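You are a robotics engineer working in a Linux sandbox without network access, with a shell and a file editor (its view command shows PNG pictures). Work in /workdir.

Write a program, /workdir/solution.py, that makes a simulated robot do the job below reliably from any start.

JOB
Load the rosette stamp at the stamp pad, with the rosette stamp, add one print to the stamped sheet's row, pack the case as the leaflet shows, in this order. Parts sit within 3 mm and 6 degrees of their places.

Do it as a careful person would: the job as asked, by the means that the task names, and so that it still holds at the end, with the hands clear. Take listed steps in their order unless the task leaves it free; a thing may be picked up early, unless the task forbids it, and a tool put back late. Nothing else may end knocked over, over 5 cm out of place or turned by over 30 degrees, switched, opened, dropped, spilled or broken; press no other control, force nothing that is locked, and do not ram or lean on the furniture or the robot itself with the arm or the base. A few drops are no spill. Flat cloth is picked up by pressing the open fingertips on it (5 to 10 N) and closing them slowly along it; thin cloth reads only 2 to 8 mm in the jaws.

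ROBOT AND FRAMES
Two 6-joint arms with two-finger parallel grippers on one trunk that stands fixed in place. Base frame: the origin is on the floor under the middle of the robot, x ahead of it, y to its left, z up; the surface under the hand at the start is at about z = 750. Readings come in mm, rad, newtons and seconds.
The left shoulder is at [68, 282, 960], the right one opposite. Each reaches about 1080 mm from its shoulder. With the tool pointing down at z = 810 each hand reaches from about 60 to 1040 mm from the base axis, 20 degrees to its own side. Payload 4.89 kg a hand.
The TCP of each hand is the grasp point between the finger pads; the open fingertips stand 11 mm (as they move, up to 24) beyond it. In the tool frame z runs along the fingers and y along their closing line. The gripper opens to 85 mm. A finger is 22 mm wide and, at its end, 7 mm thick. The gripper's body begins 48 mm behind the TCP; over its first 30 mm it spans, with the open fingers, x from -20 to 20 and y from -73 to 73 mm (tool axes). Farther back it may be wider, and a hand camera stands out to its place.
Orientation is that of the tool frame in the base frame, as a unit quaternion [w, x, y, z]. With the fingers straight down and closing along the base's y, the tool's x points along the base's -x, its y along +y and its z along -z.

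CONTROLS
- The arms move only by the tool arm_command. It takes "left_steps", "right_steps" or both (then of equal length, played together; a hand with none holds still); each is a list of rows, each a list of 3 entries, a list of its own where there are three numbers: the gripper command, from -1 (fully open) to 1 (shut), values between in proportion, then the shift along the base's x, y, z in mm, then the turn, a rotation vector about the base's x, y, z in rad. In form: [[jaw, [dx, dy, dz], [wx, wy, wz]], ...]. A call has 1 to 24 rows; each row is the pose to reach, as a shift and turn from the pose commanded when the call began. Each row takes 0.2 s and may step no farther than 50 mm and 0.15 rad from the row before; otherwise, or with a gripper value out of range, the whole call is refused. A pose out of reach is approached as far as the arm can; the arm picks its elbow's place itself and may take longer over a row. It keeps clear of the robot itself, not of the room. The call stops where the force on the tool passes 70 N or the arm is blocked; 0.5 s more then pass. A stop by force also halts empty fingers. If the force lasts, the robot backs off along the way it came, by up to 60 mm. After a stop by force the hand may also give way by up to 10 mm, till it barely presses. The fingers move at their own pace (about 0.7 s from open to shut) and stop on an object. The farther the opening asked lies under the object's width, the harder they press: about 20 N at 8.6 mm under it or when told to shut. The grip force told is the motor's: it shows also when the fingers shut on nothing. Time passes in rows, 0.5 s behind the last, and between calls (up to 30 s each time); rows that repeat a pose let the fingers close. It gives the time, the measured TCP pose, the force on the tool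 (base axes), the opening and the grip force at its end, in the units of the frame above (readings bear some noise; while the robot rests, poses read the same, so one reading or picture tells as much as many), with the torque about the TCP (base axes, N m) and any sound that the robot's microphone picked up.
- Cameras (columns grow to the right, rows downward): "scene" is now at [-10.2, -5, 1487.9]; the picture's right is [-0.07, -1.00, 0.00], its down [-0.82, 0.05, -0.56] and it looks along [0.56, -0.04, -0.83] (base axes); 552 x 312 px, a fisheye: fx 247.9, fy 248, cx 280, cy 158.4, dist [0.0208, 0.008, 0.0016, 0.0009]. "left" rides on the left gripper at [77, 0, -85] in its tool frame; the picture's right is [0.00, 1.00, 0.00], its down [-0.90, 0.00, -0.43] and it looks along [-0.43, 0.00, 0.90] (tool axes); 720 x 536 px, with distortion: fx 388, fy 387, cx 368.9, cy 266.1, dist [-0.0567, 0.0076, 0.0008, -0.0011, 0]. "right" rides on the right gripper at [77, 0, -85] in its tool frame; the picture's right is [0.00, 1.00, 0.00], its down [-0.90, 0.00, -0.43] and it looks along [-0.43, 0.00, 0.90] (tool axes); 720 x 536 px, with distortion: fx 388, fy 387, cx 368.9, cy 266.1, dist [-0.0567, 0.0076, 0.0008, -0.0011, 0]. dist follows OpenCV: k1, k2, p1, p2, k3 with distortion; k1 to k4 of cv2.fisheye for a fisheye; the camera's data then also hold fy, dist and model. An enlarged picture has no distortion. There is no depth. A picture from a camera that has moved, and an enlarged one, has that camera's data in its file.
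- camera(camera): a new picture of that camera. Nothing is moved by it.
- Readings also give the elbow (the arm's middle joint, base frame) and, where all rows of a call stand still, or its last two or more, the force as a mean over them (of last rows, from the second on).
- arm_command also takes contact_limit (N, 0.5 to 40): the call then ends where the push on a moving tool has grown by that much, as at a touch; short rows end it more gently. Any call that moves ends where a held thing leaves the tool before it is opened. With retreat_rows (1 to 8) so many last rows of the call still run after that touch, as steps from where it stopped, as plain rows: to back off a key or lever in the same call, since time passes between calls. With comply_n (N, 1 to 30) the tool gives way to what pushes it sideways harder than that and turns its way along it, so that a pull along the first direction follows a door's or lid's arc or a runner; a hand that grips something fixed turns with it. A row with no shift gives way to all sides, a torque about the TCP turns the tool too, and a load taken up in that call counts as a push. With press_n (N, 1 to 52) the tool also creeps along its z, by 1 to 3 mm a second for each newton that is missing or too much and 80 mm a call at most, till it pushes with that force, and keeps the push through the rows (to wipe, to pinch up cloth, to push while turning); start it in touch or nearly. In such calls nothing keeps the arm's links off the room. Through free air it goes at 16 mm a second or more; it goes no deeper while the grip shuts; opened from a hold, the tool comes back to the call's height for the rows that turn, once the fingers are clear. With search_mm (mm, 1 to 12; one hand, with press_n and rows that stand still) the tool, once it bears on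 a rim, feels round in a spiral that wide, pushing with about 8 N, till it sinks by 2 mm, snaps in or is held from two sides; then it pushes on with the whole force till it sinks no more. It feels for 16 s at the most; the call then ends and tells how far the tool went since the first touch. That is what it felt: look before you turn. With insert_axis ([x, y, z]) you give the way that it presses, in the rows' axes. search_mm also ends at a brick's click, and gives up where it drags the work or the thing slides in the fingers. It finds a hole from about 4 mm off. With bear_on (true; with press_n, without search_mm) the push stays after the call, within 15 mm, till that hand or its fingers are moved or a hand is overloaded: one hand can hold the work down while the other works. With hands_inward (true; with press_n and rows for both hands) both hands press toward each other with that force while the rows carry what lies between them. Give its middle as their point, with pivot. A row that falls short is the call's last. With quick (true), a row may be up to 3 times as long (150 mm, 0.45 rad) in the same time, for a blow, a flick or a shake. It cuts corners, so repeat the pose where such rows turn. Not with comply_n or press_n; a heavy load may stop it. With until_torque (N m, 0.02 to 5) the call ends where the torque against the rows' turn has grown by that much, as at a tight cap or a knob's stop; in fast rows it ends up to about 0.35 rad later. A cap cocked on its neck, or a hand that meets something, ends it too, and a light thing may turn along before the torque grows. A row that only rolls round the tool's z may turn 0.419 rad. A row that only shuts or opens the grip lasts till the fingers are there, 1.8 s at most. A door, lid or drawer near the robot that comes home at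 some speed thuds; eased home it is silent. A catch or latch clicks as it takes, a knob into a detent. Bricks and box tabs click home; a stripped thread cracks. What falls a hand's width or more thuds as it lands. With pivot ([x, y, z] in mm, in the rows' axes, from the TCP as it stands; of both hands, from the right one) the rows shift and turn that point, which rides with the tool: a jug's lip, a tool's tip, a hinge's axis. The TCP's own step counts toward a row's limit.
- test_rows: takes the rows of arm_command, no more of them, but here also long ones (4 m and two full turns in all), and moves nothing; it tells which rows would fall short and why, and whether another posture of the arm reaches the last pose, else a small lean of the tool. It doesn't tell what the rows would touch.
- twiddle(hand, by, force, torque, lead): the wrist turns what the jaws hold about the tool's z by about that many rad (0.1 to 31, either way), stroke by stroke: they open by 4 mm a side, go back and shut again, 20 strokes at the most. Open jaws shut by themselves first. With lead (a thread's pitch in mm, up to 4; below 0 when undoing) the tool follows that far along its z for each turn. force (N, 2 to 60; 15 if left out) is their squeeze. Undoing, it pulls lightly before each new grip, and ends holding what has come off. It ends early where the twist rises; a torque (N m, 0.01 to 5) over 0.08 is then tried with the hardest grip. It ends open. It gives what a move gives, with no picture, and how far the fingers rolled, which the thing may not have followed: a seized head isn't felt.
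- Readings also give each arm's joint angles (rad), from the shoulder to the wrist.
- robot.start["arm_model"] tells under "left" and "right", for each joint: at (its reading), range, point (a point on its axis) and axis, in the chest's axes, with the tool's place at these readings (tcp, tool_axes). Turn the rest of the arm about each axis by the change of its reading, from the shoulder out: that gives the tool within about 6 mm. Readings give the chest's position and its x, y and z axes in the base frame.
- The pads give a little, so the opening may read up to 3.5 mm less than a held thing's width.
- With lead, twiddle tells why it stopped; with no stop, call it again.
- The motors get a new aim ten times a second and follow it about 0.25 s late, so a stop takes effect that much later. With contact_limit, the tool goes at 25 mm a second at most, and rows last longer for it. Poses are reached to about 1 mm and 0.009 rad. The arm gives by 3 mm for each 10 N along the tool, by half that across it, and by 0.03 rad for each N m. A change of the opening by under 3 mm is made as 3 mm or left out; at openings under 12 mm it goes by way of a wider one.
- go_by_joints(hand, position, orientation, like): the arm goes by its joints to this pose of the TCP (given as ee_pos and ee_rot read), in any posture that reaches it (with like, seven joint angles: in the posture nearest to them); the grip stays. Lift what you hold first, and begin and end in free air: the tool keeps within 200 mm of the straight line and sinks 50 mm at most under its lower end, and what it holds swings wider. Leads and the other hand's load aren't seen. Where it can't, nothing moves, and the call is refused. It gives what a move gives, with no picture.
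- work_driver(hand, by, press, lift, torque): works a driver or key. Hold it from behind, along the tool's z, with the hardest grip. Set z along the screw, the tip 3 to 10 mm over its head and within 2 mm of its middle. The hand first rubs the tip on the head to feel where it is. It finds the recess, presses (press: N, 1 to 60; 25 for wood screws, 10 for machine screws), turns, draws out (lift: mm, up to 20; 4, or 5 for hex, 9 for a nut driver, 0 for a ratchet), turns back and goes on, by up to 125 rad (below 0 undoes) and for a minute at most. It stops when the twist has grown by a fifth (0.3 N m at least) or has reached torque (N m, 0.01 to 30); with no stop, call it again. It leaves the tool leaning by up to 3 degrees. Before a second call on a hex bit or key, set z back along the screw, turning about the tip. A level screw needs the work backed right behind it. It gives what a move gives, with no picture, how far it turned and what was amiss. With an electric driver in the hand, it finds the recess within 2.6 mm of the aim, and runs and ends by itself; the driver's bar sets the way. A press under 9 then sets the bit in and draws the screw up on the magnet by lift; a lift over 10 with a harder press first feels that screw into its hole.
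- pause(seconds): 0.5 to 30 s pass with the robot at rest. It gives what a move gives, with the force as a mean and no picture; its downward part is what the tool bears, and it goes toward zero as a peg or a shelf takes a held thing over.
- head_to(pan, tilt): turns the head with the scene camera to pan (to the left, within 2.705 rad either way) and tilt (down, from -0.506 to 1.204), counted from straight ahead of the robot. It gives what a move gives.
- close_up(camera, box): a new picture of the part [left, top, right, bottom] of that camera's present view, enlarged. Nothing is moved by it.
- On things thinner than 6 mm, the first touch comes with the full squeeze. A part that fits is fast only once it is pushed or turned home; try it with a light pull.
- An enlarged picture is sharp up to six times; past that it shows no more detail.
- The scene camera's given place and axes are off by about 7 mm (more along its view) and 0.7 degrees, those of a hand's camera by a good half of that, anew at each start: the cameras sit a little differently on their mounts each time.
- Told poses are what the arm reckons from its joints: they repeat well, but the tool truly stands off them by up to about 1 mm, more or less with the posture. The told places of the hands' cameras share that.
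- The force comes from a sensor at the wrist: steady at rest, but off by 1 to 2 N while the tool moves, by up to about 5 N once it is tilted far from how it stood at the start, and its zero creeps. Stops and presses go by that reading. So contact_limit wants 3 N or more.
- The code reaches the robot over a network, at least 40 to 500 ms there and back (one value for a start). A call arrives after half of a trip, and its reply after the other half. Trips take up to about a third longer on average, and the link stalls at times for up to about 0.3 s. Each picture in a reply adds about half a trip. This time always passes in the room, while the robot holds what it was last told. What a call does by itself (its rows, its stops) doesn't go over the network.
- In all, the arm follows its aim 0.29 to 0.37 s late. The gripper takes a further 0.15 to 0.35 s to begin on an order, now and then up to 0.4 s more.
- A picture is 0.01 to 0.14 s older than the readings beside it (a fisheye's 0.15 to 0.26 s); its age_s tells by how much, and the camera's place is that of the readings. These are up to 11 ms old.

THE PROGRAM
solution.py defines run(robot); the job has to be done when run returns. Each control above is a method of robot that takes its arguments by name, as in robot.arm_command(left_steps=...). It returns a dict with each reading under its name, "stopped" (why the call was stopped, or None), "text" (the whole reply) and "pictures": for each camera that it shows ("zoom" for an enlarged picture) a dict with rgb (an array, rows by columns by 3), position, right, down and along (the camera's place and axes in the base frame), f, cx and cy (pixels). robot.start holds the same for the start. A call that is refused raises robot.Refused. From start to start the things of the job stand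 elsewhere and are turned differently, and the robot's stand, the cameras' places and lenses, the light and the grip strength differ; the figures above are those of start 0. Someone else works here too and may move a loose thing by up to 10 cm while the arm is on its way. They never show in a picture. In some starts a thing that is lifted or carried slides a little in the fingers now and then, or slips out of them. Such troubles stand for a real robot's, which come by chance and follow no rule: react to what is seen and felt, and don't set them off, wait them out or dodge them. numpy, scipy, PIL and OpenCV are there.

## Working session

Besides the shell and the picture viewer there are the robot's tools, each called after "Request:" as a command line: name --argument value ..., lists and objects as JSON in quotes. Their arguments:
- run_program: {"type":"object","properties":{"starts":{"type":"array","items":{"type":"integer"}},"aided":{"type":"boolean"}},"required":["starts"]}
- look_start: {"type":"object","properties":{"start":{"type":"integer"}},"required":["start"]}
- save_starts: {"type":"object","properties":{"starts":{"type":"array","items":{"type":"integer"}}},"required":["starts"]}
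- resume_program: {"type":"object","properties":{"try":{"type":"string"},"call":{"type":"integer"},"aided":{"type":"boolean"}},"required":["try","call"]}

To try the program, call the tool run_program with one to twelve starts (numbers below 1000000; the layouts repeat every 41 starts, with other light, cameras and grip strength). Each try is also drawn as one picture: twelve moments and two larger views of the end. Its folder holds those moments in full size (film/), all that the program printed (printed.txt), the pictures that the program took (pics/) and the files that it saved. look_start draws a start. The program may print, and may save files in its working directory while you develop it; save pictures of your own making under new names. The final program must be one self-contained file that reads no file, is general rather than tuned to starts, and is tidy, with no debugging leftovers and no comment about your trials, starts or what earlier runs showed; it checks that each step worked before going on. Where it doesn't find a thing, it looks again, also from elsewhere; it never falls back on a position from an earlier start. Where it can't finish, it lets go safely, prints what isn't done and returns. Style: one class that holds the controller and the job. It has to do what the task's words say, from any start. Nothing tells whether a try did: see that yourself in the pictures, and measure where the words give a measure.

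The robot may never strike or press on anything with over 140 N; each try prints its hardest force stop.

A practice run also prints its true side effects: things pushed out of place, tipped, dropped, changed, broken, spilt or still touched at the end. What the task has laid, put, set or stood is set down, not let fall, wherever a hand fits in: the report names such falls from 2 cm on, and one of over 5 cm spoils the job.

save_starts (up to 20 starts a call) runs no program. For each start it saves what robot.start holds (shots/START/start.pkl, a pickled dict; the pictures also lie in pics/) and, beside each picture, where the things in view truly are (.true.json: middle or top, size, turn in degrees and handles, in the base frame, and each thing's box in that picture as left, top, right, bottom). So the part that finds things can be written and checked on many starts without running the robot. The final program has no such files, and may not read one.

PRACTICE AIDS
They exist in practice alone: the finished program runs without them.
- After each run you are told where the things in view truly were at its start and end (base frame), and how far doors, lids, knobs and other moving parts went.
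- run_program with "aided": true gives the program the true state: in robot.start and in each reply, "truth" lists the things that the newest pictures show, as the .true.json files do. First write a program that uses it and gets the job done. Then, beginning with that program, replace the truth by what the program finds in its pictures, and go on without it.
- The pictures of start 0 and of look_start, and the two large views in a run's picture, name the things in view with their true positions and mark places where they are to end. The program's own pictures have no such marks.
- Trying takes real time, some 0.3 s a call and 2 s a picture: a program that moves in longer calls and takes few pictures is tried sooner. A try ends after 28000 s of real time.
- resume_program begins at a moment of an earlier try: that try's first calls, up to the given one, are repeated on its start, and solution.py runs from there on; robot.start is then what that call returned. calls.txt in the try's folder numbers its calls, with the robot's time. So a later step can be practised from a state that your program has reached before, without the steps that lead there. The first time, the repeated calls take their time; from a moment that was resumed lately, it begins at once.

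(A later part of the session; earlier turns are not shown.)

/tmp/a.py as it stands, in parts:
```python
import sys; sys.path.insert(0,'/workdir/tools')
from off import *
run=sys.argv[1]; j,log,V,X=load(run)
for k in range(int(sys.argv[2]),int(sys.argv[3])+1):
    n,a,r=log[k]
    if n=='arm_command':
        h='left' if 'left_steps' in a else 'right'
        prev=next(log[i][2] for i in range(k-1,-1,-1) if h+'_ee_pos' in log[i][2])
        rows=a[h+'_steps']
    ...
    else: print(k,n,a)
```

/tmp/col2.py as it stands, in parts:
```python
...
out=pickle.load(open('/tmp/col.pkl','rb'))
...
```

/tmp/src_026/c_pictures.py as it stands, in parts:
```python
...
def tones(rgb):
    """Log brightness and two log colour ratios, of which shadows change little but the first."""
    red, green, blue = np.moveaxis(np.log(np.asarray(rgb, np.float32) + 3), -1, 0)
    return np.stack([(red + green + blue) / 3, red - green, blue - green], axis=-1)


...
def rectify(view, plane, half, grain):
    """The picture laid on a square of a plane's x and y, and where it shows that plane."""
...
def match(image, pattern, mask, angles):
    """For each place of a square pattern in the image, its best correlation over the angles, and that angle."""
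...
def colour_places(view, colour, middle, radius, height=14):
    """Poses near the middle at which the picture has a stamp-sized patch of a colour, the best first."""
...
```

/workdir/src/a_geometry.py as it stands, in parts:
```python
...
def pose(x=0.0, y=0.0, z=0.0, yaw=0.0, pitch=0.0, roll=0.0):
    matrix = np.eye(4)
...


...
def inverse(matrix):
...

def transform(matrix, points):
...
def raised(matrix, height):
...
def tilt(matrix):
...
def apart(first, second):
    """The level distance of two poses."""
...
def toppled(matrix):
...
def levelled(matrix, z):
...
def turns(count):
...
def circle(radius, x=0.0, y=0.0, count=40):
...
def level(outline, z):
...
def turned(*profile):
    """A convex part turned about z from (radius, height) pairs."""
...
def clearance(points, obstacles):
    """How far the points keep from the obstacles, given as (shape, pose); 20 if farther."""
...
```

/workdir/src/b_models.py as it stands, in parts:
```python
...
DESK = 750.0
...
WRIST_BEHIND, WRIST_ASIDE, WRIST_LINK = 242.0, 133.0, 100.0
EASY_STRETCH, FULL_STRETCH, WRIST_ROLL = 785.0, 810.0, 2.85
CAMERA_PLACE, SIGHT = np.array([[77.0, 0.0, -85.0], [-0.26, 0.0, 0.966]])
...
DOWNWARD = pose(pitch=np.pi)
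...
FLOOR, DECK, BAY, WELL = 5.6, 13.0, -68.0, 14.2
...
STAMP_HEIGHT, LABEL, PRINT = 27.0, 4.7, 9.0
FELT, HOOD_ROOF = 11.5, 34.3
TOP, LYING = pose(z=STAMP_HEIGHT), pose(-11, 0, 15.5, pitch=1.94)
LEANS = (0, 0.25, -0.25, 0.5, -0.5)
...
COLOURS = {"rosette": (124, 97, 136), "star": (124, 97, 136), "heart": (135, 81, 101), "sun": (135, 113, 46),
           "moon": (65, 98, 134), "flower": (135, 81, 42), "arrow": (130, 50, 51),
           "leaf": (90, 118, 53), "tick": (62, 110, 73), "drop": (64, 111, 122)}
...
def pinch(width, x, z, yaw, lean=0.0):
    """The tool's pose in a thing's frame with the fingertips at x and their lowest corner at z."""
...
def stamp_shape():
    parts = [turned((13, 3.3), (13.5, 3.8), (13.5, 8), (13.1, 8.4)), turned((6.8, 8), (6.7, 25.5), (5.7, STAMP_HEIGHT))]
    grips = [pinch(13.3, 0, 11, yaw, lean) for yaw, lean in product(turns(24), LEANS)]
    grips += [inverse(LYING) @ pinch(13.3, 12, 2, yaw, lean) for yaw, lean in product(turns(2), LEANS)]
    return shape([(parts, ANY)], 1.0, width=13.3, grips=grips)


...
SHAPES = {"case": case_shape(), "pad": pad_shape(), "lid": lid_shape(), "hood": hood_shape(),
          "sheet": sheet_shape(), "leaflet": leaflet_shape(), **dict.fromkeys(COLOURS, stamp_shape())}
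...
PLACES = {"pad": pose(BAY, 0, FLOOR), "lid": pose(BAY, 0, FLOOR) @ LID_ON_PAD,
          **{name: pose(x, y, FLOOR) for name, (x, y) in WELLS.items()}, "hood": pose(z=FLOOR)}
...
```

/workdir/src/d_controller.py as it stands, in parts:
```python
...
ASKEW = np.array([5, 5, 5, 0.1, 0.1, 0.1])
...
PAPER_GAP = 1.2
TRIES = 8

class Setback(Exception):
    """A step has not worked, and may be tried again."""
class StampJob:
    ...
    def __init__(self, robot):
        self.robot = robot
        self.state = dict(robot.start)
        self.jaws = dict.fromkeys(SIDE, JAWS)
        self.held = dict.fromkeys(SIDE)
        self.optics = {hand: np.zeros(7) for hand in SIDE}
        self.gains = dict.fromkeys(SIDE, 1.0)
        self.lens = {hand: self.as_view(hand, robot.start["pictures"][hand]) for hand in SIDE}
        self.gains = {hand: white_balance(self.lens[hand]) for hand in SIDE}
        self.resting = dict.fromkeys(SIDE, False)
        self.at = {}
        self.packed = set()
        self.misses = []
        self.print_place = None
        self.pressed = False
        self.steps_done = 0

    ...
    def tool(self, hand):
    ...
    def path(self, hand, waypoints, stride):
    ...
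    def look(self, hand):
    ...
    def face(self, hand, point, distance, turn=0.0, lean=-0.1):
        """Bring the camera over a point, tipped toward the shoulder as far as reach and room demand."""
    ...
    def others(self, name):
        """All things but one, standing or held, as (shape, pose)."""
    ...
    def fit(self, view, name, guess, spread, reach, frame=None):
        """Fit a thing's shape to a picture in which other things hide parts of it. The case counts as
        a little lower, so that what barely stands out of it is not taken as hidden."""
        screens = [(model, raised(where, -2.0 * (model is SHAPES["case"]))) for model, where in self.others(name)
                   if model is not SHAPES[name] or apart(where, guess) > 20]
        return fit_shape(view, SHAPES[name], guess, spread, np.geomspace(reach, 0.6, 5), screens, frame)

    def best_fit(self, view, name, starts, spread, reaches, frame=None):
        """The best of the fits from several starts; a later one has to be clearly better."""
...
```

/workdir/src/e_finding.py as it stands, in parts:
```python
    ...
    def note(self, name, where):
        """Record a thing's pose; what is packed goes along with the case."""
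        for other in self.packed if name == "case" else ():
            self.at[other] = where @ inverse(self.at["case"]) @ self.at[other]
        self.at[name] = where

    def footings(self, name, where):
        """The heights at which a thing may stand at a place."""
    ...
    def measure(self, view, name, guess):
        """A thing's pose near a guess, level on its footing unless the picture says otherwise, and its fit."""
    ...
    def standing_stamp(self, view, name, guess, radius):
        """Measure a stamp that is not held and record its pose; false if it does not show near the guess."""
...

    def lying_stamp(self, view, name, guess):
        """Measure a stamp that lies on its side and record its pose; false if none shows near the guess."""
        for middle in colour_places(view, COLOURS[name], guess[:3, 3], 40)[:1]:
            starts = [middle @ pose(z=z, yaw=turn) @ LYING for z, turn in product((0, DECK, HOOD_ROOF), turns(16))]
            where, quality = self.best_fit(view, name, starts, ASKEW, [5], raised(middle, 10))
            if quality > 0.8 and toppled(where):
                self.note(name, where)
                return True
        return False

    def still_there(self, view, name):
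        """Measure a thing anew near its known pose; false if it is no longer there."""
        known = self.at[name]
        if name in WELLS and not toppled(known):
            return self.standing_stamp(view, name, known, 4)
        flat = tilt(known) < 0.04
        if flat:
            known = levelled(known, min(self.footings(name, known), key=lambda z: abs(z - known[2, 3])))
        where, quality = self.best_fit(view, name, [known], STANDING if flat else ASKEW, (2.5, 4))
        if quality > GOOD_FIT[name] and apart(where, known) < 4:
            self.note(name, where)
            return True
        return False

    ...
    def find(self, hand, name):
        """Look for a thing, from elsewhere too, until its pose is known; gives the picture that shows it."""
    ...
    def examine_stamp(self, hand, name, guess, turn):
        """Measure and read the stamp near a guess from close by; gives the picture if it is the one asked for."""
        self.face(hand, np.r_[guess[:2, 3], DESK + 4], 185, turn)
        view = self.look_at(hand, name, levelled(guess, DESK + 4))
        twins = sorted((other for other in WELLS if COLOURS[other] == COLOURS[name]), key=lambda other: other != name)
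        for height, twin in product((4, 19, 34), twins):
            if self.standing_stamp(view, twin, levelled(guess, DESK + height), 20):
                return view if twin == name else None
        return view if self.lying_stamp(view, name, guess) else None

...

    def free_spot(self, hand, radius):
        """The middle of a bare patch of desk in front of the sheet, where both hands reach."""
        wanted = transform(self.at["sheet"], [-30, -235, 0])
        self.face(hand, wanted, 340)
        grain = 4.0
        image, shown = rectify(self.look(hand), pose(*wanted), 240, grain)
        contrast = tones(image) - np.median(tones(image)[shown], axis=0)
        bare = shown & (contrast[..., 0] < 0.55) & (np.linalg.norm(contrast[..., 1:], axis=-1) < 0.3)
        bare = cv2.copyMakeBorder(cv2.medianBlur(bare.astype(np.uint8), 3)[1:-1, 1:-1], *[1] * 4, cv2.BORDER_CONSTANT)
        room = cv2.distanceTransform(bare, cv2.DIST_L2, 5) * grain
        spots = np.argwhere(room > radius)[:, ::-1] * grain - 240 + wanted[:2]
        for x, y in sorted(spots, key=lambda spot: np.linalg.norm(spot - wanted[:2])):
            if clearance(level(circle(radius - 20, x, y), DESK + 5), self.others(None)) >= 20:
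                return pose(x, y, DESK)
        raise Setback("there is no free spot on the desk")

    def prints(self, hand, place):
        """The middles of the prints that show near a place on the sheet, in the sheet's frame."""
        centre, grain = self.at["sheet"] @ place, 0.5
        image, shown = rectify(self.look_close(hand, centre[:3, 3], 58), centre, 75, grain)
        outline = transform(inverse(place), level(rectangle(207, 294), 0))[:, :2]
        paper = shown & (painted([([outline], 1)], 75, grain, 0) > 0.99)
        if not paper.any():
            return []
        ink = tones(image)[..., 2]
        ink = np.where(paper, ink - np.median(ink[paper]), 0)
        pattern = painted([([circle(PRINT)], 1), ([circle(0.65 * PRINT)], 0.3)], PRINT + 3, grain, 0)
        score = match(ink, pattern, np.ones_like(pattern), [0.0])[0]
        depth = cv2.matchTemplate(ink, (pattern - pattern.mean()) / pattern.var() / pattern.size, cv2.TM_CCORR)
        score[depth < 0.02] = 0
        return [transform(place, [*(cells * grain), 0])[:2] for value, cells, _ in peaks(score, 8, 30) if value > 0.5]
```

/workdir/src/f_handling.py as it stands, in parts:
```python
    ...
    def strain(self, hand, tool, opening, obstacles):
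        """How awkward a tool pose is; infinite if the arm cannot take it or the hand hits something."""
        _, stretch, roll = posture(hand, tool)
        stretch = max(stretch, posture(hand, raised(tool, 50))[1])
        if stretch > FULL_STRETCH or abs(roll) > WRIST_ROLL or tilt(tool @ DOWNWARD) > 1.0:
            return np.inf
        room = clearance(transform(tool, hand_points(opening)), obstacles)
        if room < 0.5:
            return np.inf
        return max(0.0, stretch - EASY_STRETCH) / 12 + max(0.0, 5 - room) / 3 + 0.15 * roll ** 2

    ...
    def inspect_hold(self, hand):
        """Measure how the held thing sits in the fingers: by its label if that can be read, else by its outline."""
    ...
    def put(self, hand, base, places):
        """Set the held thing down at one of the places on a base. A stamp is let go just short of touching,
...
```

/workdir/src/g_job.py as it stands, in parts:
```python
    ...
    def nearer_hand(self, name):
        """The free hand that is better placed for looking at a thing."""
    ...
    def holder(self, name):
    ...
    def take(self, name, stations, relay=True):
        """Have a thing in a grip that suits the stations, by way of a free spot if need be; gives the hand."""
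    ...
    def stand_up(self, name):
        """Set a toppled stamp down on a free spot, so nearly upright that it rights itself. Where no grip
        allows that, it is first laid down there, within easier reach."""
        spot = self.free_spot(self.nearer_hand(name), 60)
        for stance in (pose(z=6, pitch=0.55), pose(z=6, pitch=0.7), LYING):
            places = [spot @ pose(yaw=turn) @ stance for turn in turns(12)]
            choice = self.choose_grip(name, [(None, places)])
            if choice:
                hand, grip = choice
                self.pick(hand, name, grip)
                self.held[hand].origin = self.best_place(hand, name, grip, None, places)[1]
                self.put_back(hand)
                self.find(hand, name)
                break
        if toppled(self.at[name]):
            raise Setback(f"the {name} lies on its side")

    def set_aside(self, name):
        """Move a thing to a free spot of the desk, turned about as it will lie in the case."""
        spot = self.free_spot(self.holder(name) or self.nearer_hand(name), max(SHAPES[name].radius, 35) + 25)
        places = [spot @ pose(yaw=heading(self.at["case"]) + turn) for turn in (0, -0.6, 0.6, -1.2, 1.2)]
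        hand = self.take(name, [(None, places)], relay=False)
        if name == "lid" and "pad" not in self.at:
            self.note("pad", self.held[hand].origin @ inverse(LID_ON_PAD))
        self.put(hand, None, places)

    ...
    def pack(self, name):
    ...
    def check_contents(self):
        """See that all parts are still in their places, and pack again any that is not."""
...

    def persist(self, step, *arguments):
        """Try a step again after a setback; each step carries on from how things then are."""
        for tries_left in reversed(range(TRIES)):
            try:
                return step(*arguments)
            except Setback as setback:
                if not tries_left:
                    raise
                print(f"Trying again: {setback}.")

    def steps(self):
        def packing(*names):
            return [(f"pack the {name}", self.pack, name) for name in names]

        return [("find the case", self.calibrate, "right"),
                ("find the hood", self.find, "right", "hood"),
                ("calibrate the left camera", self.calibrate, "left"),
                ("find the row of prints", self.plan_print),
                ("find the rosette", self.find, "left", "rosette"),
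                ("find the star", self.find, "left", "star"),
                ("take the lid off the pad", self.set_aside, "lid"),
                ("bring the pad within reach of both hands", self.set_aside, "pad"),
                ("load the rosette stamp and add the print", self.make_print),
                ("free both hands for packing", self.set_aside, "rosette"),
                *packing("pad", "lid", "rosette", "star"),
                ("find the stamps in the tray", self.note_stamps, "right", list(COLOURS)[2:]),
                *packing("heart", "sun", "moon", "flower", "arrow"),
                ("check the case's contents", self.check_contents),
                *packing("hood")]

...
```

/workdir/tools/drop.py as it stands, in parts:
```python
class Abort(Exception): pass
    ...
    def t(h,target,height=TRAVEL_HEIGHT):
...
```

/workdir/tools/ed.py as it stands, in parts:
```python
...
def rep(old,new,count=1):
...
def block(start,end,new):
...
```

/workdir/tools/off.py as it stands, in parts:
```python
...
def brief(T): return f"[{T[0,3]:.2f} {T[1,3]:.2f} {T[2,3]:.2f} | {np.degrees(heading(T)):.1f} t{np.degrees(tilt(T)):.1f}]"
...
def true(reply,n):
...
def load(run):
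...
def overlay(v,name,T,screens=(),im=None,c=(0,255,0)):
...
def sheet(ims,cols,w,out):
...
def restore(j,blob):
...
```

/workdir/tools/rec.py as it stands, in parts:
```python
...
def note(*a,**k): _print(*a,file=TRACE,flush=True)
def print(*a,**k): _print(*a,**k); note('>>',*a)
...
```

View /tmp/m.png

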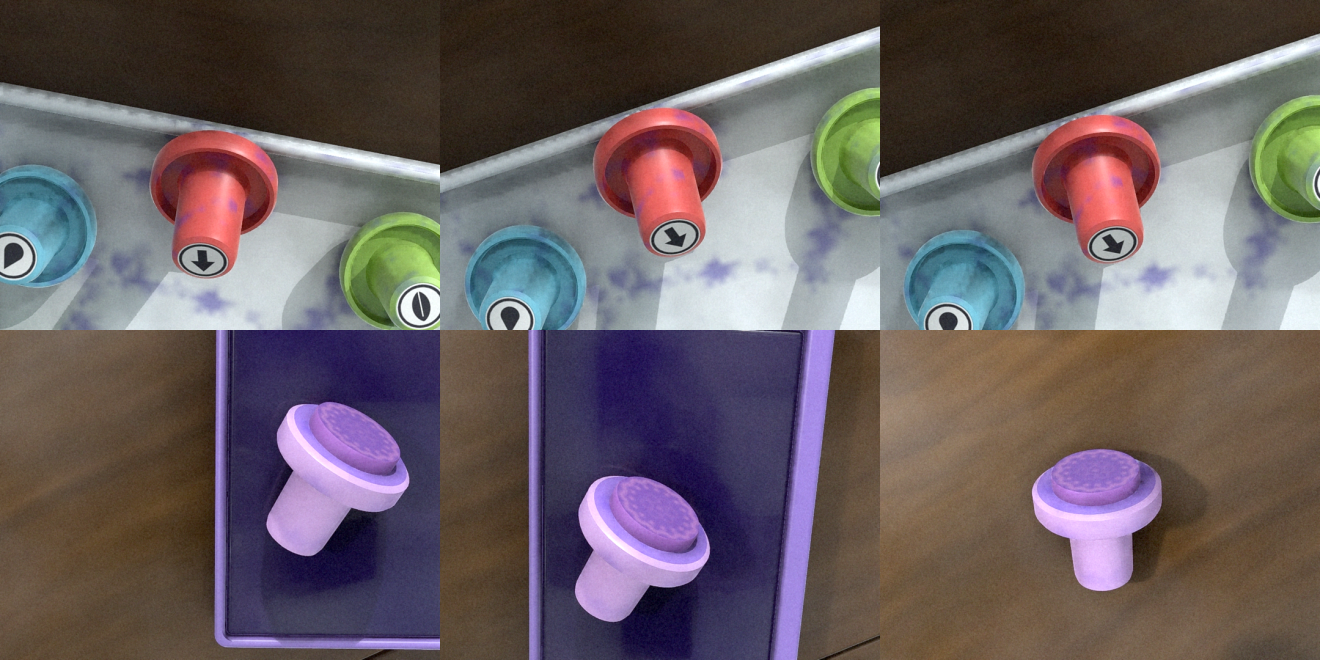

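```bash
cd /workdir; grep -v "^>>" runs/028_start130/trace.txt | cut -c1-150 | grep -A26 "DROP pad" | head -44; echo;  grep -v "^>>" runs/028_start131/trace.txt | cut -c1-150 | grep -B14 -A3 "does not stand"; grep -v "^>>" runs/028_start132/trace.txt | cut -c1-150 | grep -B9 "#113 t229"; python3 /tmp/a.py 028_start132 98 122
```

```text
#148 DROP pad  [513.6 -2.2 791.4 | -60.3 t0.2]
#150 SETBACK the pad slipped out of the fingers
#152 t329 exam pad True [521.4 -2.2 750.4 | -52.5 t0.0] 0.98 true [522.0, -3.0] 750.0 -52.0 t0
#152 t329 grip pad None
#154 t333 spot [591.8 92.8 750.0 | 0.0 t0.0]
#156 t337 exam pad True [521.8 -2.3 750.5 | -52.4 t0.0] 0.98 true [522.0, -3.0] 750.0 -52.0 t0
#156 t337 grip pad None
#156 SETBACK there is no way to take the pad
#158 t339 exam pad True [521.9 -2.4 750.6 | -52.4 t0.0] 0.98 true [522.0, -3.0] 750.0 -52.0 t0
#158 t339 grip pad ('right', [180.0, -0.0, 0.0], [0.0, -0.0, 23.0])
#162 t351  still pad True [521.9 -3.6 751.2 | -52.2 t0.0] 0.94 true [522.0, -3.0] 750.0 -52.0 t0
#165 SETBACK the fingers did not get down to the pad
#167 t361 exam pad True [521.5 -3.4 750.6 | -52.2 t0.0] 0.98 true [522.0, -3.0] 750.0 -52.0 t0
#167 t361 grip pad ('right', [0.0, -0.0, 0.0], [-0.0, 0.0, 23.0])
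#169 t367  still pad True [521.3 -2.9 750.8 | -52.4 t0.0] 0.94 true [522.0, -3.0] 750.0 -52.0 t0
#172 SETBACK the fingers did not get down to the pad
#174 t377 exam pad True [521.5 -3.3 750.5 | -52.2 t0.0] 0.97 true [522.0, -3.0] 750.0 -52.0 t0
#174 t377 grip pad None
#176 t380 spot [395.8 28.8 750.0 | 0.0 t0.0]
#178 t383 exam pad True [521.4 -3.2 750.5 | -52.2 t0.0] 0.98 true [522.0, -3.0] 750.0 -52.0 t0
#178 t383 grip pad None
#178 SETBACK there is no way to take the pad
#180 t385 exam pad True [521.5 -3.2 750.5 | -52.2 t0.0] 0.98 true [522.0, -3.0] 750.0 -52.0 t0
#180 t385 grip pad None
#182 t388 spot [395.8 28.8 750.0 | 0.0 t0.0]
#184 t391 exam pad True [521.2 -3.6 750.6 | -52.2 t0.0] 0.98 true [522.0, -3.0] 750.0 -52.0 t0
#184 t391 grip pad ('left', [0.0, -0.0, 0.0], [-0.0, 0.0, 23.0])
--
#202 DROP pad  [586.0 86.0 792.4 | -176.9 t0.2]
#204 SETBACK the pad slipped out of the fingers
#206 t446 exam pad True [594.6 90.3 750.3 | -158.5 t1.4] 0.99 true [594.0, 90.0] 750.0 -158.0 t0
#206 t446 grip pad ('left', [180.0, -0.0, 0.0], [0.0, -0.0, 23.0])
#208 t451  still pad True [593.9 90.5 750.8 | -158.5 t0.0] 0.90 true [594.0, 90.0] 750.0 -158.0 t0
#213 t463  still case True [513.3 -355.4 749.8 | -114.4 t0.0] 1.00 true [514.0, -356.0] 750.0 -114.0 t0
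#214 t463  hold pad [-0.02  0.95 -0.1 ] [ 0.08 -0.22  0.02] 0.83 60.5 true [541.0, -293.0] 791.0 -114.0 t0
#216 t471  feel True [0.07 0.12 1.49] [-0.1  0.1  1.1]
#220 t479 exam pad True [542.1 -293.1 756.3 | -114.1 t0.0] 0.99 true [542.0, -294.0] 756.0 -114.0 t0
#220 t479  still case True [513.6 -355.2 750.2 | -114.3 t0.0] 1.00 true [514.0, -356.0] 750.0 -114.0 t0
#220 t479 PLACED pad True [-0.3   0.42  0.48] 0.23 0.02
#222 t482 exam lid True [489.4 -56.5 750.6 | -46.9 t0.0] 1.00 true [489.0, -57.0] 750.0 -47.0 t0
#222 t482 grip lid ('left', [-0.0, -0.0, 0.0], [-52.0, 0.0, 25.0])
#224 t486  still lid True [489.1 -56.7 750.5 | -46.9 t0.0] 1.00 true [489.0, -57.0] 750.0 -47.0 t0
#228 DROP lid  [530.6 -252.4 791.7 | -101.2 t0.3]
#230 SETBACK the lid slipped out of the fingers

#92 t212  hold rosette [ 0.49  0.1  -0.56] [ 0.2   0.21 -0.11] 0.85 12.8 true [603.0, 112.0] 791.0 -124.0 t0
#94 t217  feel False [ 0.4  -0.09  0.48] [-0.4 -1.8  5.5]
#98 t225 pressed [1.7, 5.5, 9.3, 11.2, 11.3, 1.0]
   #100 STOP stopped in row 9 (right hand): the arm was blocked (forearm on something outside); the commanded pose is now the measured one
#100 SETBACK the right arm was stopped: stopped in row 9 (right hand): the arm was blocked (forearm on something outside); the commanded pose is now t
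#102 t233  still pad True [603.6 110.5 750.5 | -34.0 t0.0] 0.92 true [604.0, 112.0] 750.0 -34.0 t0
#103 t233  hold rosette [ 1.47 -0.05  2.76] [ 0.04  2.22 -0.02] 1.00 12.8 true [604.0, 110.0] 787.0 -124.0 t1
#105 t238  feel False [-0.02  0.29  0.01] [-1.2 -1.8  5.7]
#109 t246 pressed [1.3, 5.7, 9.7, 11.5, 11.8, 1.4]
#111 t250  still sheet True [822.2 -41.6 750.1 | -90.3 t0.0] 1.00 
#112 t250  hold rosette [ 1.22  0.08 -0.92] [-0.02 -0.71  0.02] 0.92 12.8 true [956.0, -24.0] 792.0 -150.0 t1
#114 t256  feel False [ 0.65 -0.26  1.73] [ 0.  -1.6  0.5]
#117 t259  still sheet True [822.2 -41.6 749.9 | -90.3 t0.0] 1.00 
#118 t259  still rosette True [957.5 -26.8 750.3 | 29.7 t0.0] 0.98 true [957.0, -26.0] 750.0 -150.0 t0
#118 SETBACK the stamp does not stand in the row
#120 t263 exam rosette True [957.7 -26.7 750.8 | 29.7 t0.0] 0.98 true [957.0, -26.0] 750.0 -150.0 t0
#120 t263 grip rosette ('right', [-15.0, -29.0, -0.0], [-11.0, 3.0, 38.0])
#122 t266  still rosette True [957.5 -26.5 750.8 | 29.7 t0.0] 0.99 true [957.0, -26.0] 750.0 -150.0 t0
#90 t189  still pad True [587.4 40.9 750.5 | -27.1 t0.0] 0.87 true [588.0, 42.0] 750.0 -27.0 t0
#91 t189  hold rosette [0.15 0.47 0.94] [ 0.02  1.54 -0.08] 0.99 12.8 true [588.0, 41.0] 791.0 -147.0 t0
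#93 t195  feel False [ 0.53 -0.47 -0.06] [ 0.8 -4.1  5. ]
#97 t202 pressed [0.8, 5.0, 8.7, 10.8, 11.1, -0.2]
#99 t206  still sheet True [822.2 9.3 750.0 | -90.5 t0.0] 1.00 
#100 t206  hold rosette [ 0.28  0.12 -0.12] [-0.01  1.13  0.05] 1.00 12.8 true [955.0, 24.0] 792.0 -150.0 t0
#102 t212  feel False [-0.23 -0.09  1.23] [ 1.2 -3.3  0.4]
#105 t215  still sheet True [822.1 9.3 750.2 | -90.5 t0.0] 1.00 
#106 t215  still rosette True [955.2 23.2 750.9 | 29.2 t0.0] 0.99 true [956.0, 24.0] 750.0 -150.0 t0
#113 t229 pressed [0.0, 0.5, 2.2, 5.3, 10.0, 9.8, -0.4]
98 left 17 jaw1.00 cmd [368.66 -16.16  -0.89] err [-0.46 -0.14 -0.31] pos [942.9  26.4 830.3] F [1.0, -3.5, 0.1] M [0.42, 0.14, 0.27] op 12.8 
99 camera {'camera': 'left'}
100 close_up {'camera': 'left', 'box': [232, 223, 492, 417]}
101 left 6 jaw1.00 cmd [  0.13   0.19 -32.03] err [ 0.17  0.01 -0.07] pos [943.2  26.6 798.2] F [1.3, -3.6, 0.6] M [0.42, 0.21, 0.28] op 12.8 
102 left 7 jaw1.00 cmd [-0.17 -0.01 -6.93] err [-0.23 -0.09  0.23] pos [942.8  26.5 791.5] F [1.2, -3.3, 0.4] M [0.38, 0.19, 0.26] op 12.8 
103 left 1 jaw0.48 cmd [0. 0. 0.] err [0.  0.  0.1] pos [942.8  26.5 791.6] F [1.2, -3.5, 0.5] M [0.41, 0.19, 0.28] op 22.8 
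104 left 6 jaw0.48 cmd [ 0.  0. 60.] err [-0.1  0.3 -0.4] pos [942.7  26.8 851.2] F [1.4, -3.6, -0.4] M [0.4, 0.14, 0.27] op 22.8 
105 camera {'camera': 'left'}
106 close_up {'camera': 'left', 'box': [258, 115, 467, 270]}
107 left 4 jaw1.00 cmd [13.13 -3.96 -2.59] err [ 0.57 -0.04 -0.21] pos [956.4  22.8 848.4] F [0.4, -2.7, 0.0] M [0.33, 0.06, 0.16] op 0.0 
108 left 8 jaw1.00 cmd [ -0.57   0.04 -41.79] err [ 0.07 -0.44  0.39] pos [955.9  22.4 807. ] F [0.8, -2.4, 0.5] M [0.3, 0.14, 0.14] op 0.0 
109 left 5 jaw1.00 cmd [-0.07  0.44 -4.89] err [-0.33 -0.14  1.49] pos [955.5  22.7 803.6] F [1.2, -2.8, 2.2] M [0.33, 0.09, 0.15] op 0.0 
110 left 3 jaw1.00 cmd [ 0.   0.  -2.5] err [ 0.4 -0.1  2.3] pos [955.9  22.6 803.4] F [2.0, -3.1, 5.3] M [0.31, 0.06, 0.15] op 0.0 
111 left 3 jaw1.00 cmd [ 0.   0.  -2.5] err [0.  0.  2.4] pos [955.9  22.6 803.3] F [-0.4, -2.3, 10.0] M [0.33, 0.15, 0.15] op 0.0 
112 left 3 jaw1.00 cmd [0. 0. 0.] err [0. 0. 0.] pos [955.9  22.6 803.3] F [-0.3, -2.4, 9.8] M [0.36, 0.15, 0.14] op 0.0 
113 left 11 jaw1.00 cmd [ 0.  0. 36.] err [-0.8  0.3 -6.1] pos [955.1  22.9 833.2] F [0.5, -2.2, -0.4] M [0.26, 0.05, 0.11] op 0.0 
114 left 7 jaw1.00 cmd [-9.35  3.04 18.37] err [ 0.05 -0.04  0.23] pos [945.8  25.9 851.8] F [0.4, -3.0, 0.3] M [0.38, 0.08, 0.19] op 0.0 
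115 close_up {'camera': 'left', 'box': [262, 134, 465, 285]}
116 left 5 jaw0.48 cmd [ -1.89   0.35 -12.66] err [-0.01 -0.25  0.66] pos [943.9  26.  839.8] F [0.7, -2.9, 0.5] M [0.35, 0.13, 0.22] op 22.0 
117 close_up {'camera': 'left', 'box': [255, 134, 471, 294]}
118 left 12 jaw0.48 cmd [  0.34   0.27 -50.25] err [ 0.06  0.63 -0.55] pos [944.3  26.9 789. ] F [1.3, -3.3, 0.6] M [0.39, 0.21, 0.23] op 22.0 
119 left 1 jaw1.00 cmd [0. 0. 0.] err [0.  0.  0.1] pos [944.3  26.9 789.1] F [1.2, -3.2, 0.4] M [0.39, 0.17, 0.23] op 12.8 
120 left 8 jaw1.00 cmd [ 0.  0. 34.] err [ 0.1  0.2 -0.3] pos [944.4  27.1 822.8] F [1.0, -3.2, 0.0] M [0.37, 0.12, 0.22] op 12.8 
121 left 6 jaw1.00 cmd [-7.05  1.37 36.87] err [ 0.25  0.13 -0.17] pos [937.6  28.6 859.5] F [1.0, -2.4, 0.4] M [0.3, 0.17, 0.14] op 12.8 
122 camera {'camera': 'left'}
```

```bash
cd /workdir; cat tools/prints.py; python3 tools/prints.py '028_*'
```

```text
# prints.py 'glob' : the sheet's row before and after the print, rectified -> /tmp/m.png
import sys; sys.path.insert(0,'/workdir/tools')
from off import *
import os,re
ims=[]
for d in sorted(glob.glob('/workdir/runs/'+sys.argv[1])):
    run=os.path.basename(d); j,log,V,X=load(run)
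    ks=[int(m[1]) for l in open(d+'/trace.txt') if (m:=re.match(r'#(\d+) t\d+ prints',l))]
    v=V[ks[-1]](); im,_=rectify(v,j.at['sheet']@j.print_place,75,0.33); im=im[150:-150]
    im=np.ascontiguousarray(np.clip(im*230/np.percentile(im,80),0,255).astype(np.uint8)); h,w=im.shape[:2]
    for dx,dy in((0,1),(0,-1)): cv2.line(im,(w//2,h//2+dy*40),(w//2,h//2+dy*55),(255,0,0),1)
    cv2.putText(im,run[4:],(5,15),0,0.5,(255,0,0),1); ims.append(im)
sheet(ims,3,440,'/tmp/m.png')Traceback (most recent call last):
  File "/workdir/tools/prints.py", line 9, in <module>
    v=V[ks[-1]](); im,_=rectify(v,j.at['sheet']@j.print_place,75,0.33); im=im[150:-150]
                                  ~~~~~~~~~~~~~^~~~~~~~~~~~~~
ValueError: matmul: Input operand 1 does not have enough dimensions (has 0, gufunc core with signature (n?,k),(k,m?)->(n?,m?) requires 1)
```

```bash
cd /workdir/tools; sed -i 's/^    v=V\[ks\[-1\]\]()/    if len(ks)<2: continue\n    v=V[ks[-1]]()/' prints.py; cat > /tmp/e.py <<'EOF'
from ed import *
rep('''tilt(tool @ DOWNWARD) > 1.0:''','''tilt(tool @ DOWNWARD) > FULL_LEAN:''')
rep('''EASY_STRETCH, FULL_STRETCH, WRIST_ROLL = 785.0, 810.0, 2.85''','''EASY_STRETCH, FULL_STRETCH, WRIST_ROLL, FULL_LEAN = 785.0, 810.0, 2.85, 0.8''')
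rep('''TOP, LYING = pose(z=STAMP_HEIGHT), pose(-11, 0, 15.5, pitch=1.94)''','''TOP, LEANING, LYING = pose(z=STAMP_HEIGHT), pose(-4, 0, 7, pitch=0.5), pose(-11, 0, 15.5, pitch=1.94)''')
rep('''    parts = [turned((13, 3.3), (13.5, 3.8), (13.5, 8), (13.1, 8.4)), turned((6.8, 8), (6.7, 25.5), (5.7, STAMP_HEIGHT))]
''','''    parts = [turned((9.5, 0), (9.5, 3.4)), turned((13, 3.3), (13.5, 3.8), (13.5, 8), (13.1, 8.4)),
             turned((6.8, 8), (6.7, 25.5), (5.7, STAMP_HEIGHT))]
''')
rep('pinch(13.3, 12, 2, yaw, lean)','pinch(13.3, 12, 3, yaw, lean)')
block('    def lying_stamp(self','    def still_there(self','''    def fallen_stamp(self, view, name, guess):
        """Measure a stamp that leans or lies on its side and record its pose; false if none shows near the guess."""
        for middle in colour_places(view, COLOURS[name], guess[:3, 3], 40)[:1]:
            starts = [middle @ pose(z=z, yaw=turn) @ stance
                      for z, turn, stance in product((0, DECK, HOOD_ROOF), turns(16), (LEANING, LYING))]
            where, quality = max((self.fit(view, name, start, ASKEW, 5, raised(middle, 10)) for start in starts),
                                 key=lambda found: found[1])
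            if not toppled(where):
                return self.standing_stamp(view, name, where, 6)
            if quality > 0.85:
                self.note(name, where)
                return True
        return False

''')
rep('self.lying_stamp(view, name, guess)','self.fallen_stamp(view, name, guess)')
rep('''        screens = [(model, raised(where, -2.0 * (model is SHAPES["case"]))) for model, where in self.others(name)
                   if model is not SHAPES[name] or apart(where, guess) > 20]
''','''        screens = [(model, raised(where, -2.0 * (model is SHAPES["case"]))) for model, where in self.others(name)
                   if model is not SHAPES[name] or apart(where, guess) > 20]
        if name == "case" and self.packed and apart(self.at["case"], guess) > 4:
            screens += [(SHAPES[part], guess @ PLACES[part]) for part in self.packed]
''')
block('    def free_spot(self','    def prints(self','''    def bare_spots(self, hand, middle, radius):
        """The places round a point that have bare desk within a radius, the nearest first."""
        self.face(hand, middle, 340)
        grain = 4.0
        image, shown = rectify(self.look(hand), pose(*middle), 240, grain)
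        contrast = tones(image) - np.median(tones(image)[shown], axis=0)
        bare = shown & (contrast[..., 0] < 0.55) & (np.linalg.norm(contrast[..., 1:], axis=-1) < 0.3)
        bare = cv2.copyMakeBorder(cv2.medianBlur(bare.astype(np.uint8), 3)[1:-1, 1:-1], *[1] * 4, cv2.BORDER_CONSTANT)
        room = cv2.distanceTransform(bare, cv2.DIST_L2, 5) * grain
        return sorted(np.argwhere(room > radius)[:, ::-1] * grain - 240, key=np.linalg.norm) + middle[:2]

    def free_spot(self, name, aside):
        """A free spot for a thing in front of the sheet, if possible so far to the left of the sheet's middle."""
        hand = self.holder(name) or self.nearer_hand(name)
        radius = max(SHAPES[name].radius, 35) + 25
        for left in (aside, 200, 30) if hand == "left" else (30, 130):
            for x, y in self.bare_spots(hand, transform(self.at["sheet"], [-left, -235, 0]), radius):
                if clearance(level(circle(radius - 20, x, y), DESK + 5), self.others(None)) >= 20:
                    return pose(x, y, DESK)
        raise Setback("there is no free spot on the desk")

''')
rep('''        return sorted(np.argwhere(room > radius)[:, ::-1] * grain - 240, key=np.linalg.norm) + middle[:2]
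''','''        shifts = np.argwhere(room > radius)[:, ::-1] * grain - 240
        return [middle[:2] + shift for shift in sorted(shifts, key=np.linalg.norm)]
''')
rep('''        spot = self.free_spot(self.nearer_hand(name), 60)
        for stance in (pose(z=6, pitch=0.55), pose(z=6, pitch=0.7), LYING):''','''        spot = self.free_spot(name, 30)
        for stance in (pose(z=7, pitch=0.7), pose(z=9, pitch=0.9), LYING):''')
rep('''    def set_aside(self, name):''','''    def set_aside(self, name, aside=30):''')
rep('''self.free_spot(self.holder(name) or self.nearer_hand(name), max(SHAPES[name].radius, 35) + 25)''','self.free_spot(name, aside)')
rep('''self.set_aside, "lid"),''','''self.set_aside, "lid", 180),''')
rep('''self.set_aside, "rosette"),''','''self.set_aside, "rosette", 300),''')
rep('''                ("check the case's contents", self.check_contents),
                *packing("hood")]''','''                ("check the contents and put the hood on", self.close_case)]''')
rep('''    def persist(self, step''','''    def close_case(self):
        """A hood that has come down wrongly on the case may have jolted the parts, and is first taken off again."""
        if not self.holder("hood"):
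            self.find("right", "hood")
            if clearance(transform(self.at["hood"], SHAPES["hood"].skin), [(SHAPES["case"], self.at["case"])]) < 3:
                station = None, [self.first_at["hood"]]
                self.put(self.take("hood", [station], relay=False), *station)
            self.check_contents()
        self.pack("hood")

    def persist(self, step''')
rep('''        self.at = {}
''','''        self.at, self.first_at = {}, {}
''')
rep('''            self.at[other] = where @ inverse(self.at["case"]) @ self.at[other]
        self.at[name] = where
''','''            self.at[other] = where @ inverse(self.at["case"]) @ self.at[other]
        self.at[name] = where
        self.first_at.setdefault(name, where)
''')
rep('TRIES = 8','TRIES = 10')
EOF
PYTHONPATH=. python3 /tmp/e.py; cd ..; python3 tools/lint.py; python3 tools/prints.py '028_*'; cat > /tmp/t5.py <<'EOF'
import sys; sys.path.insert(0,'/workdir/tools')
from off import *
import time
ims=[]
for run,n,ks in(('028_start125','arrow',(338,342,350)),('028_start132','rosette',(136,142,148,161))):
    j,log,V,X=load(run)
    for k in ks:
        v=V[k](); t=time.time(); T=true(v.reply,n); g=levelled(T,750)@pose(5,-4); r=j.fallen_stamp(v,n,g)
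        c=transform(j.at[n],[0,0,13.5]); print(run,k,r,brief(j.at[n]),c,[t['centre'] for t in v.reply['truth'] if n in t['name']],round(time.time()-t,1)); ims.append(overlay(v,n,j.at[n]))
sheet(ims,4,330,'/tmp/m2.png')
j,log,V,X=load('028_start128')
for k,g in((218,pose(470.6,-212.2,750,np.radians(-115))),(468,pose(419.6,-188.4,750,np.radians(-135)))):
    v=V[k](); r=j.measure(v,'case',g); print(brief(r[0]),r[1])
EOF
python3 /tmp/t5.py; cat tools/reg.py
```

```text
unused __init__
1427 lines
028_start125 338 True [762.58 -151.69 759.60 | -80.7 t31.0] [ 769.53 -151.68  771.17] [[771.0, -152.0, 770.0]] 6.7
028_start125 342 False [761.41 -150.89 750.00 | -77.6 t0.0] [ 761.41 -150.89  763.5 ] [[771.0, -152.0, 770.0]] 7.7
028_start125 350 True [763.09 -151.46 759.80 | -80.4 t30.9] [ 770.03 -151.45  771.38] [[771.0, -152.0, 770.0]] 8.2
028_start132 136 True [579.82 41.05 777.09 | 132.6 t111.2] [587.36  30.97 772.22] [[587.0, 32.0, 773.0]] 5.7
028_start132 142 False [579.68 41.14 777.99 | 114.4 t111.6] [587.12  31.04 773.01] [[587.0, 32.0, 773.0]] 5.5
028_start132 148 True [579.66 41.00 777.40 | 134.4 t111.2] [587.18  30.9  772.53] [[587.0, 32.0, 773.0]] 5.6
028_start132 161 True [535.54 -38.78 765.69 | 158.1 t111.0] [546.63 -44.77 760.86] [[547.0, -44.0, 761.0]] 5.8
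[470.89 -212.33 750.26 | -114.7 t0.0] 0.863063063063063
[419.13 -188.19 750.06 | -133.1 t0.0] 0.869637684842936
import sys; sys.path.insert(0,'/workdir/tools')
from off import *
import os,re,time
from multiprocessing import Pool
def one(run):
    j,log,V,X=load(run); out=[]
    for l in open(f'/workdir/runs/{run}/trace.txt'):
        m=re.match(r'#(\d+) t\d+ +(exam|hold|still) (pad|lid|hood) (True|False)?',l)
        if not m: continue
        k,kind,n=int(m[1]),m[2],m[3]
        if k not in V or k+1 not in X: continue
        v=V[k](); r=v.reply; t=[x for x in r.get('truth') or [] if x['name']==FULL[n]]; t=t[0] if t else {'tilt':-1}
        t0=time.time()
        if kind=='hold':
            l_=j.held[v.hand]; j.look_at=lambda *a:v; j.put_back=lambda h:None; q=[0]
            f=StampJob.best_fit
            def bf(*a,**kw): r=f(j,*a,**kw); q[0]=r[1]; return r
            j.best_fit=bf
            try: j.inspect_hold(v.hand)
            except Setback: pass
            del j.best_fit
            new=v.tool@l_.pose; restore(j,X[k+1]); old=v.tool@j.held[v.hand].pose; q=q[0]
        elif kind=='exam':
            restore(j,X[k+1])
            if m[4]=='False': continue
            old=j.at[n]; new,q=j.measure(v,n,old)
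        else:
            ok=j.still_there(v,n); new=j.at[n]; restore(j,X[k+1]); old=j.at[n]; q=float(ok)
        d=inverse(old)@new
        out.append((run,k,kind,n,np.linalg.norm(d[:3,3]),np.degrees(np.linalg.norm(Rotation.from_matrix(d[:3,:3]).as_rotvec())),q,np.degrees(tilt(old)),np.degrees(tilt(new)),t['tilt'],time.time()-t0,d[:3,3]))
    return out
if __name__=='__main__':
    runs=[os.path.basename(d) for d in sorted(glob.glob('/workdir/runs/'+sys.argv[1]))]
    A=sum(Pool(6).map(one,runs),[]); print(len(A),'max time',max(a[10] for a in A))
    for a in A:
        if a[4]>0.6 or a[5]>0.7 or a[6]<0.7 or abs(a[8]-a[9])>2.5 and a[9]>=0: print(*a[:4],'d%.2f a%.1f q%.2f tilt old %.1f new %.1f true %d'%a[4:10],a[11])
```

View /tmp/m2.png

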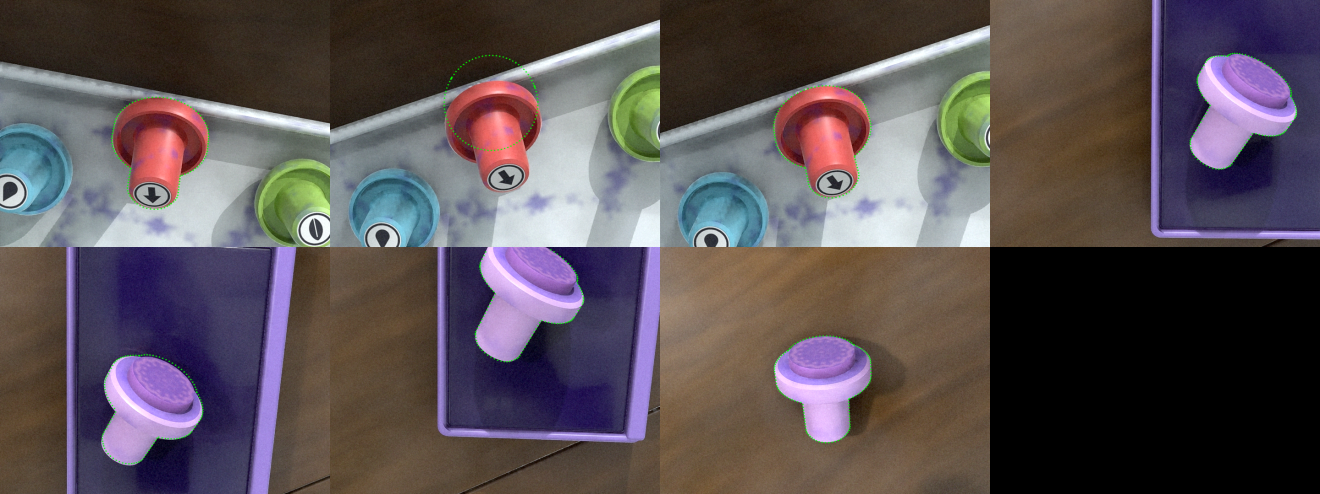

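```bash
cd /workdir/tools; cat > /tmp/e.py <<'EOF'
from ed import *
block('    def fallen_stamp(self','    def still_there(self','''    def fallen_stamp(self, view, name, guess):
        """Measure a stamp that leans or lies on its side and record its pose; false if none shows near the guess."""
        fits = [self.fit(view, name, middle @ pose(z=z, yaw=turn) @ stance, ASKEW, 5, raised(middle, z + 12))
                for z in (0, DECK, HOOD_ROOF)
                for middle in colour_places(view, COLOURS[name], guess[:3, 3], 40, z + 14)[:1]
                for turn, stance in product(turns(16), (LEANING, LYING))]
        for where, quality in sorted(fits, key=lambda found: -found[1])[:3]:
            if toppled(where) and quality > 0.85:
                self.note(name, where)
                return True
            if not toppled(where) and self.standing_stamp(view, name, where, 6):
                return True
        return False

''')
EOF
PYTHONPATH=. python3 /tmp/e.py; cd ..; python3 /tmp/t5.py
cat > tools/regs.py <<'EOF'
# regression of stamp measurements: recorded vs present code
import sys; sys.path.insert(0,'/workdir/tools')
from off import *
import os,re,time
from multiprocessing import Pool
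def one(run):
    j,log,V,X=load(run); out=[]
    for l in open(f'/workdir/runs/{run}/trace.txt'):
        m=re.match(r'#(\d+) t\d+ +(hold|still) (rosette|star|heart|sun|moon|flower|arrow) (True|False)?',l)
        if not m: continue
        k,kind,n=int(m[1]),m[2],m[3]
        if k not in V or k+1 not in X or m[4]=='False': continue
        v=V[k]()
        if kind=='hold':
            l_=j.held[v.hand]; j.look_at=lambda *a:v; j.put_back=lambda h:None; q=1
            try: j.inspect_hold(v.hand)
            except Setback: q=0
            new=v.tool@l_.pose; restore(j,X[k+1]); old=v.tool@j.held[v.hand].pose
        else:
            q=j.still_there(v,n); new=j.at[n]; restore(j,X[k+1]); old=j.at[n]
        d=inverse(old)@new
        out.append((run,k,kind,n,np.linalg.norm(d[:3,3]),np.degrees(tilt(d)),q))
    return out
if __name__=='__main__':
    runs=[os.path.basename(d) for d in sorted(glob.glob('/workdir/runs/'+sys.argv[1]))]
    A=sum(Pool(6).map(one,runs),[]); print(len(A))
    for a in A:
        if a[4]>0.3 or a[5]>0.7 or not a[6]: print(*a[:4],'d%.2f a%.1f q%.0f'%a[4:])
EOF
OMP_NUM_THREADS=1 timeout 550 python3 tools/regs.py '026_*'
```

```text
028_start125 338 True [762.58 -151.69 759.60 | -80.7 t31.0] [ 769.53 -151.68  771.17] [[771.0, -152.0, 770.0]] 7.2
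028_start125 342 True [762.71 -151.60 759.64 | -80.3 t31.0] [ 769.66 -151.6   771.22] [[771.0, -152.0, 770.0]] 7.7
028_start125 350 True [763.09 -151.46 759.80 | -80.4 t30.9] [ 770.03 -151.45  771.39] [[771.0, -152.0, 770.0]] 7.3
028_start132 136 True [579.87 41.10 777.26 | 112.3 t111.0] [587.32  30.94 772.42] [[587.0, 32.0, 773.0]] 5.9
028_start132 142 False [579.68 41.14 777.99 | 114.4 t111.6] [587.12  31.04 773.01] [[587.0, 32.0, 773.0]] 5.7
028_start132 148 True [579.66 41.00 777.38 | 133.7 t111.3] [587.17  30.91 772.49] [[587.0, 32.0, 773.0]] 5.6
028_start132 161 True [535.54 -38.78 765.69 | 158.0 t111.0] [546.63 -44.77 760.86] [[547.0, -44.0, 761.0]] 5.8
[470.89 -212.33 750.26 | -114.7 t0.0] 0.863063063063063
[419.13 -188.19 750.06 | -133.1 t0.0] 0.869637684842936
310
026_start112 79 hold rosette d2.19 a6.7 q1
026_start112 88 hold rosette d2.06 a6.9 q1
026_start112 117 hold rosette d1.25 a0.7 q1
```

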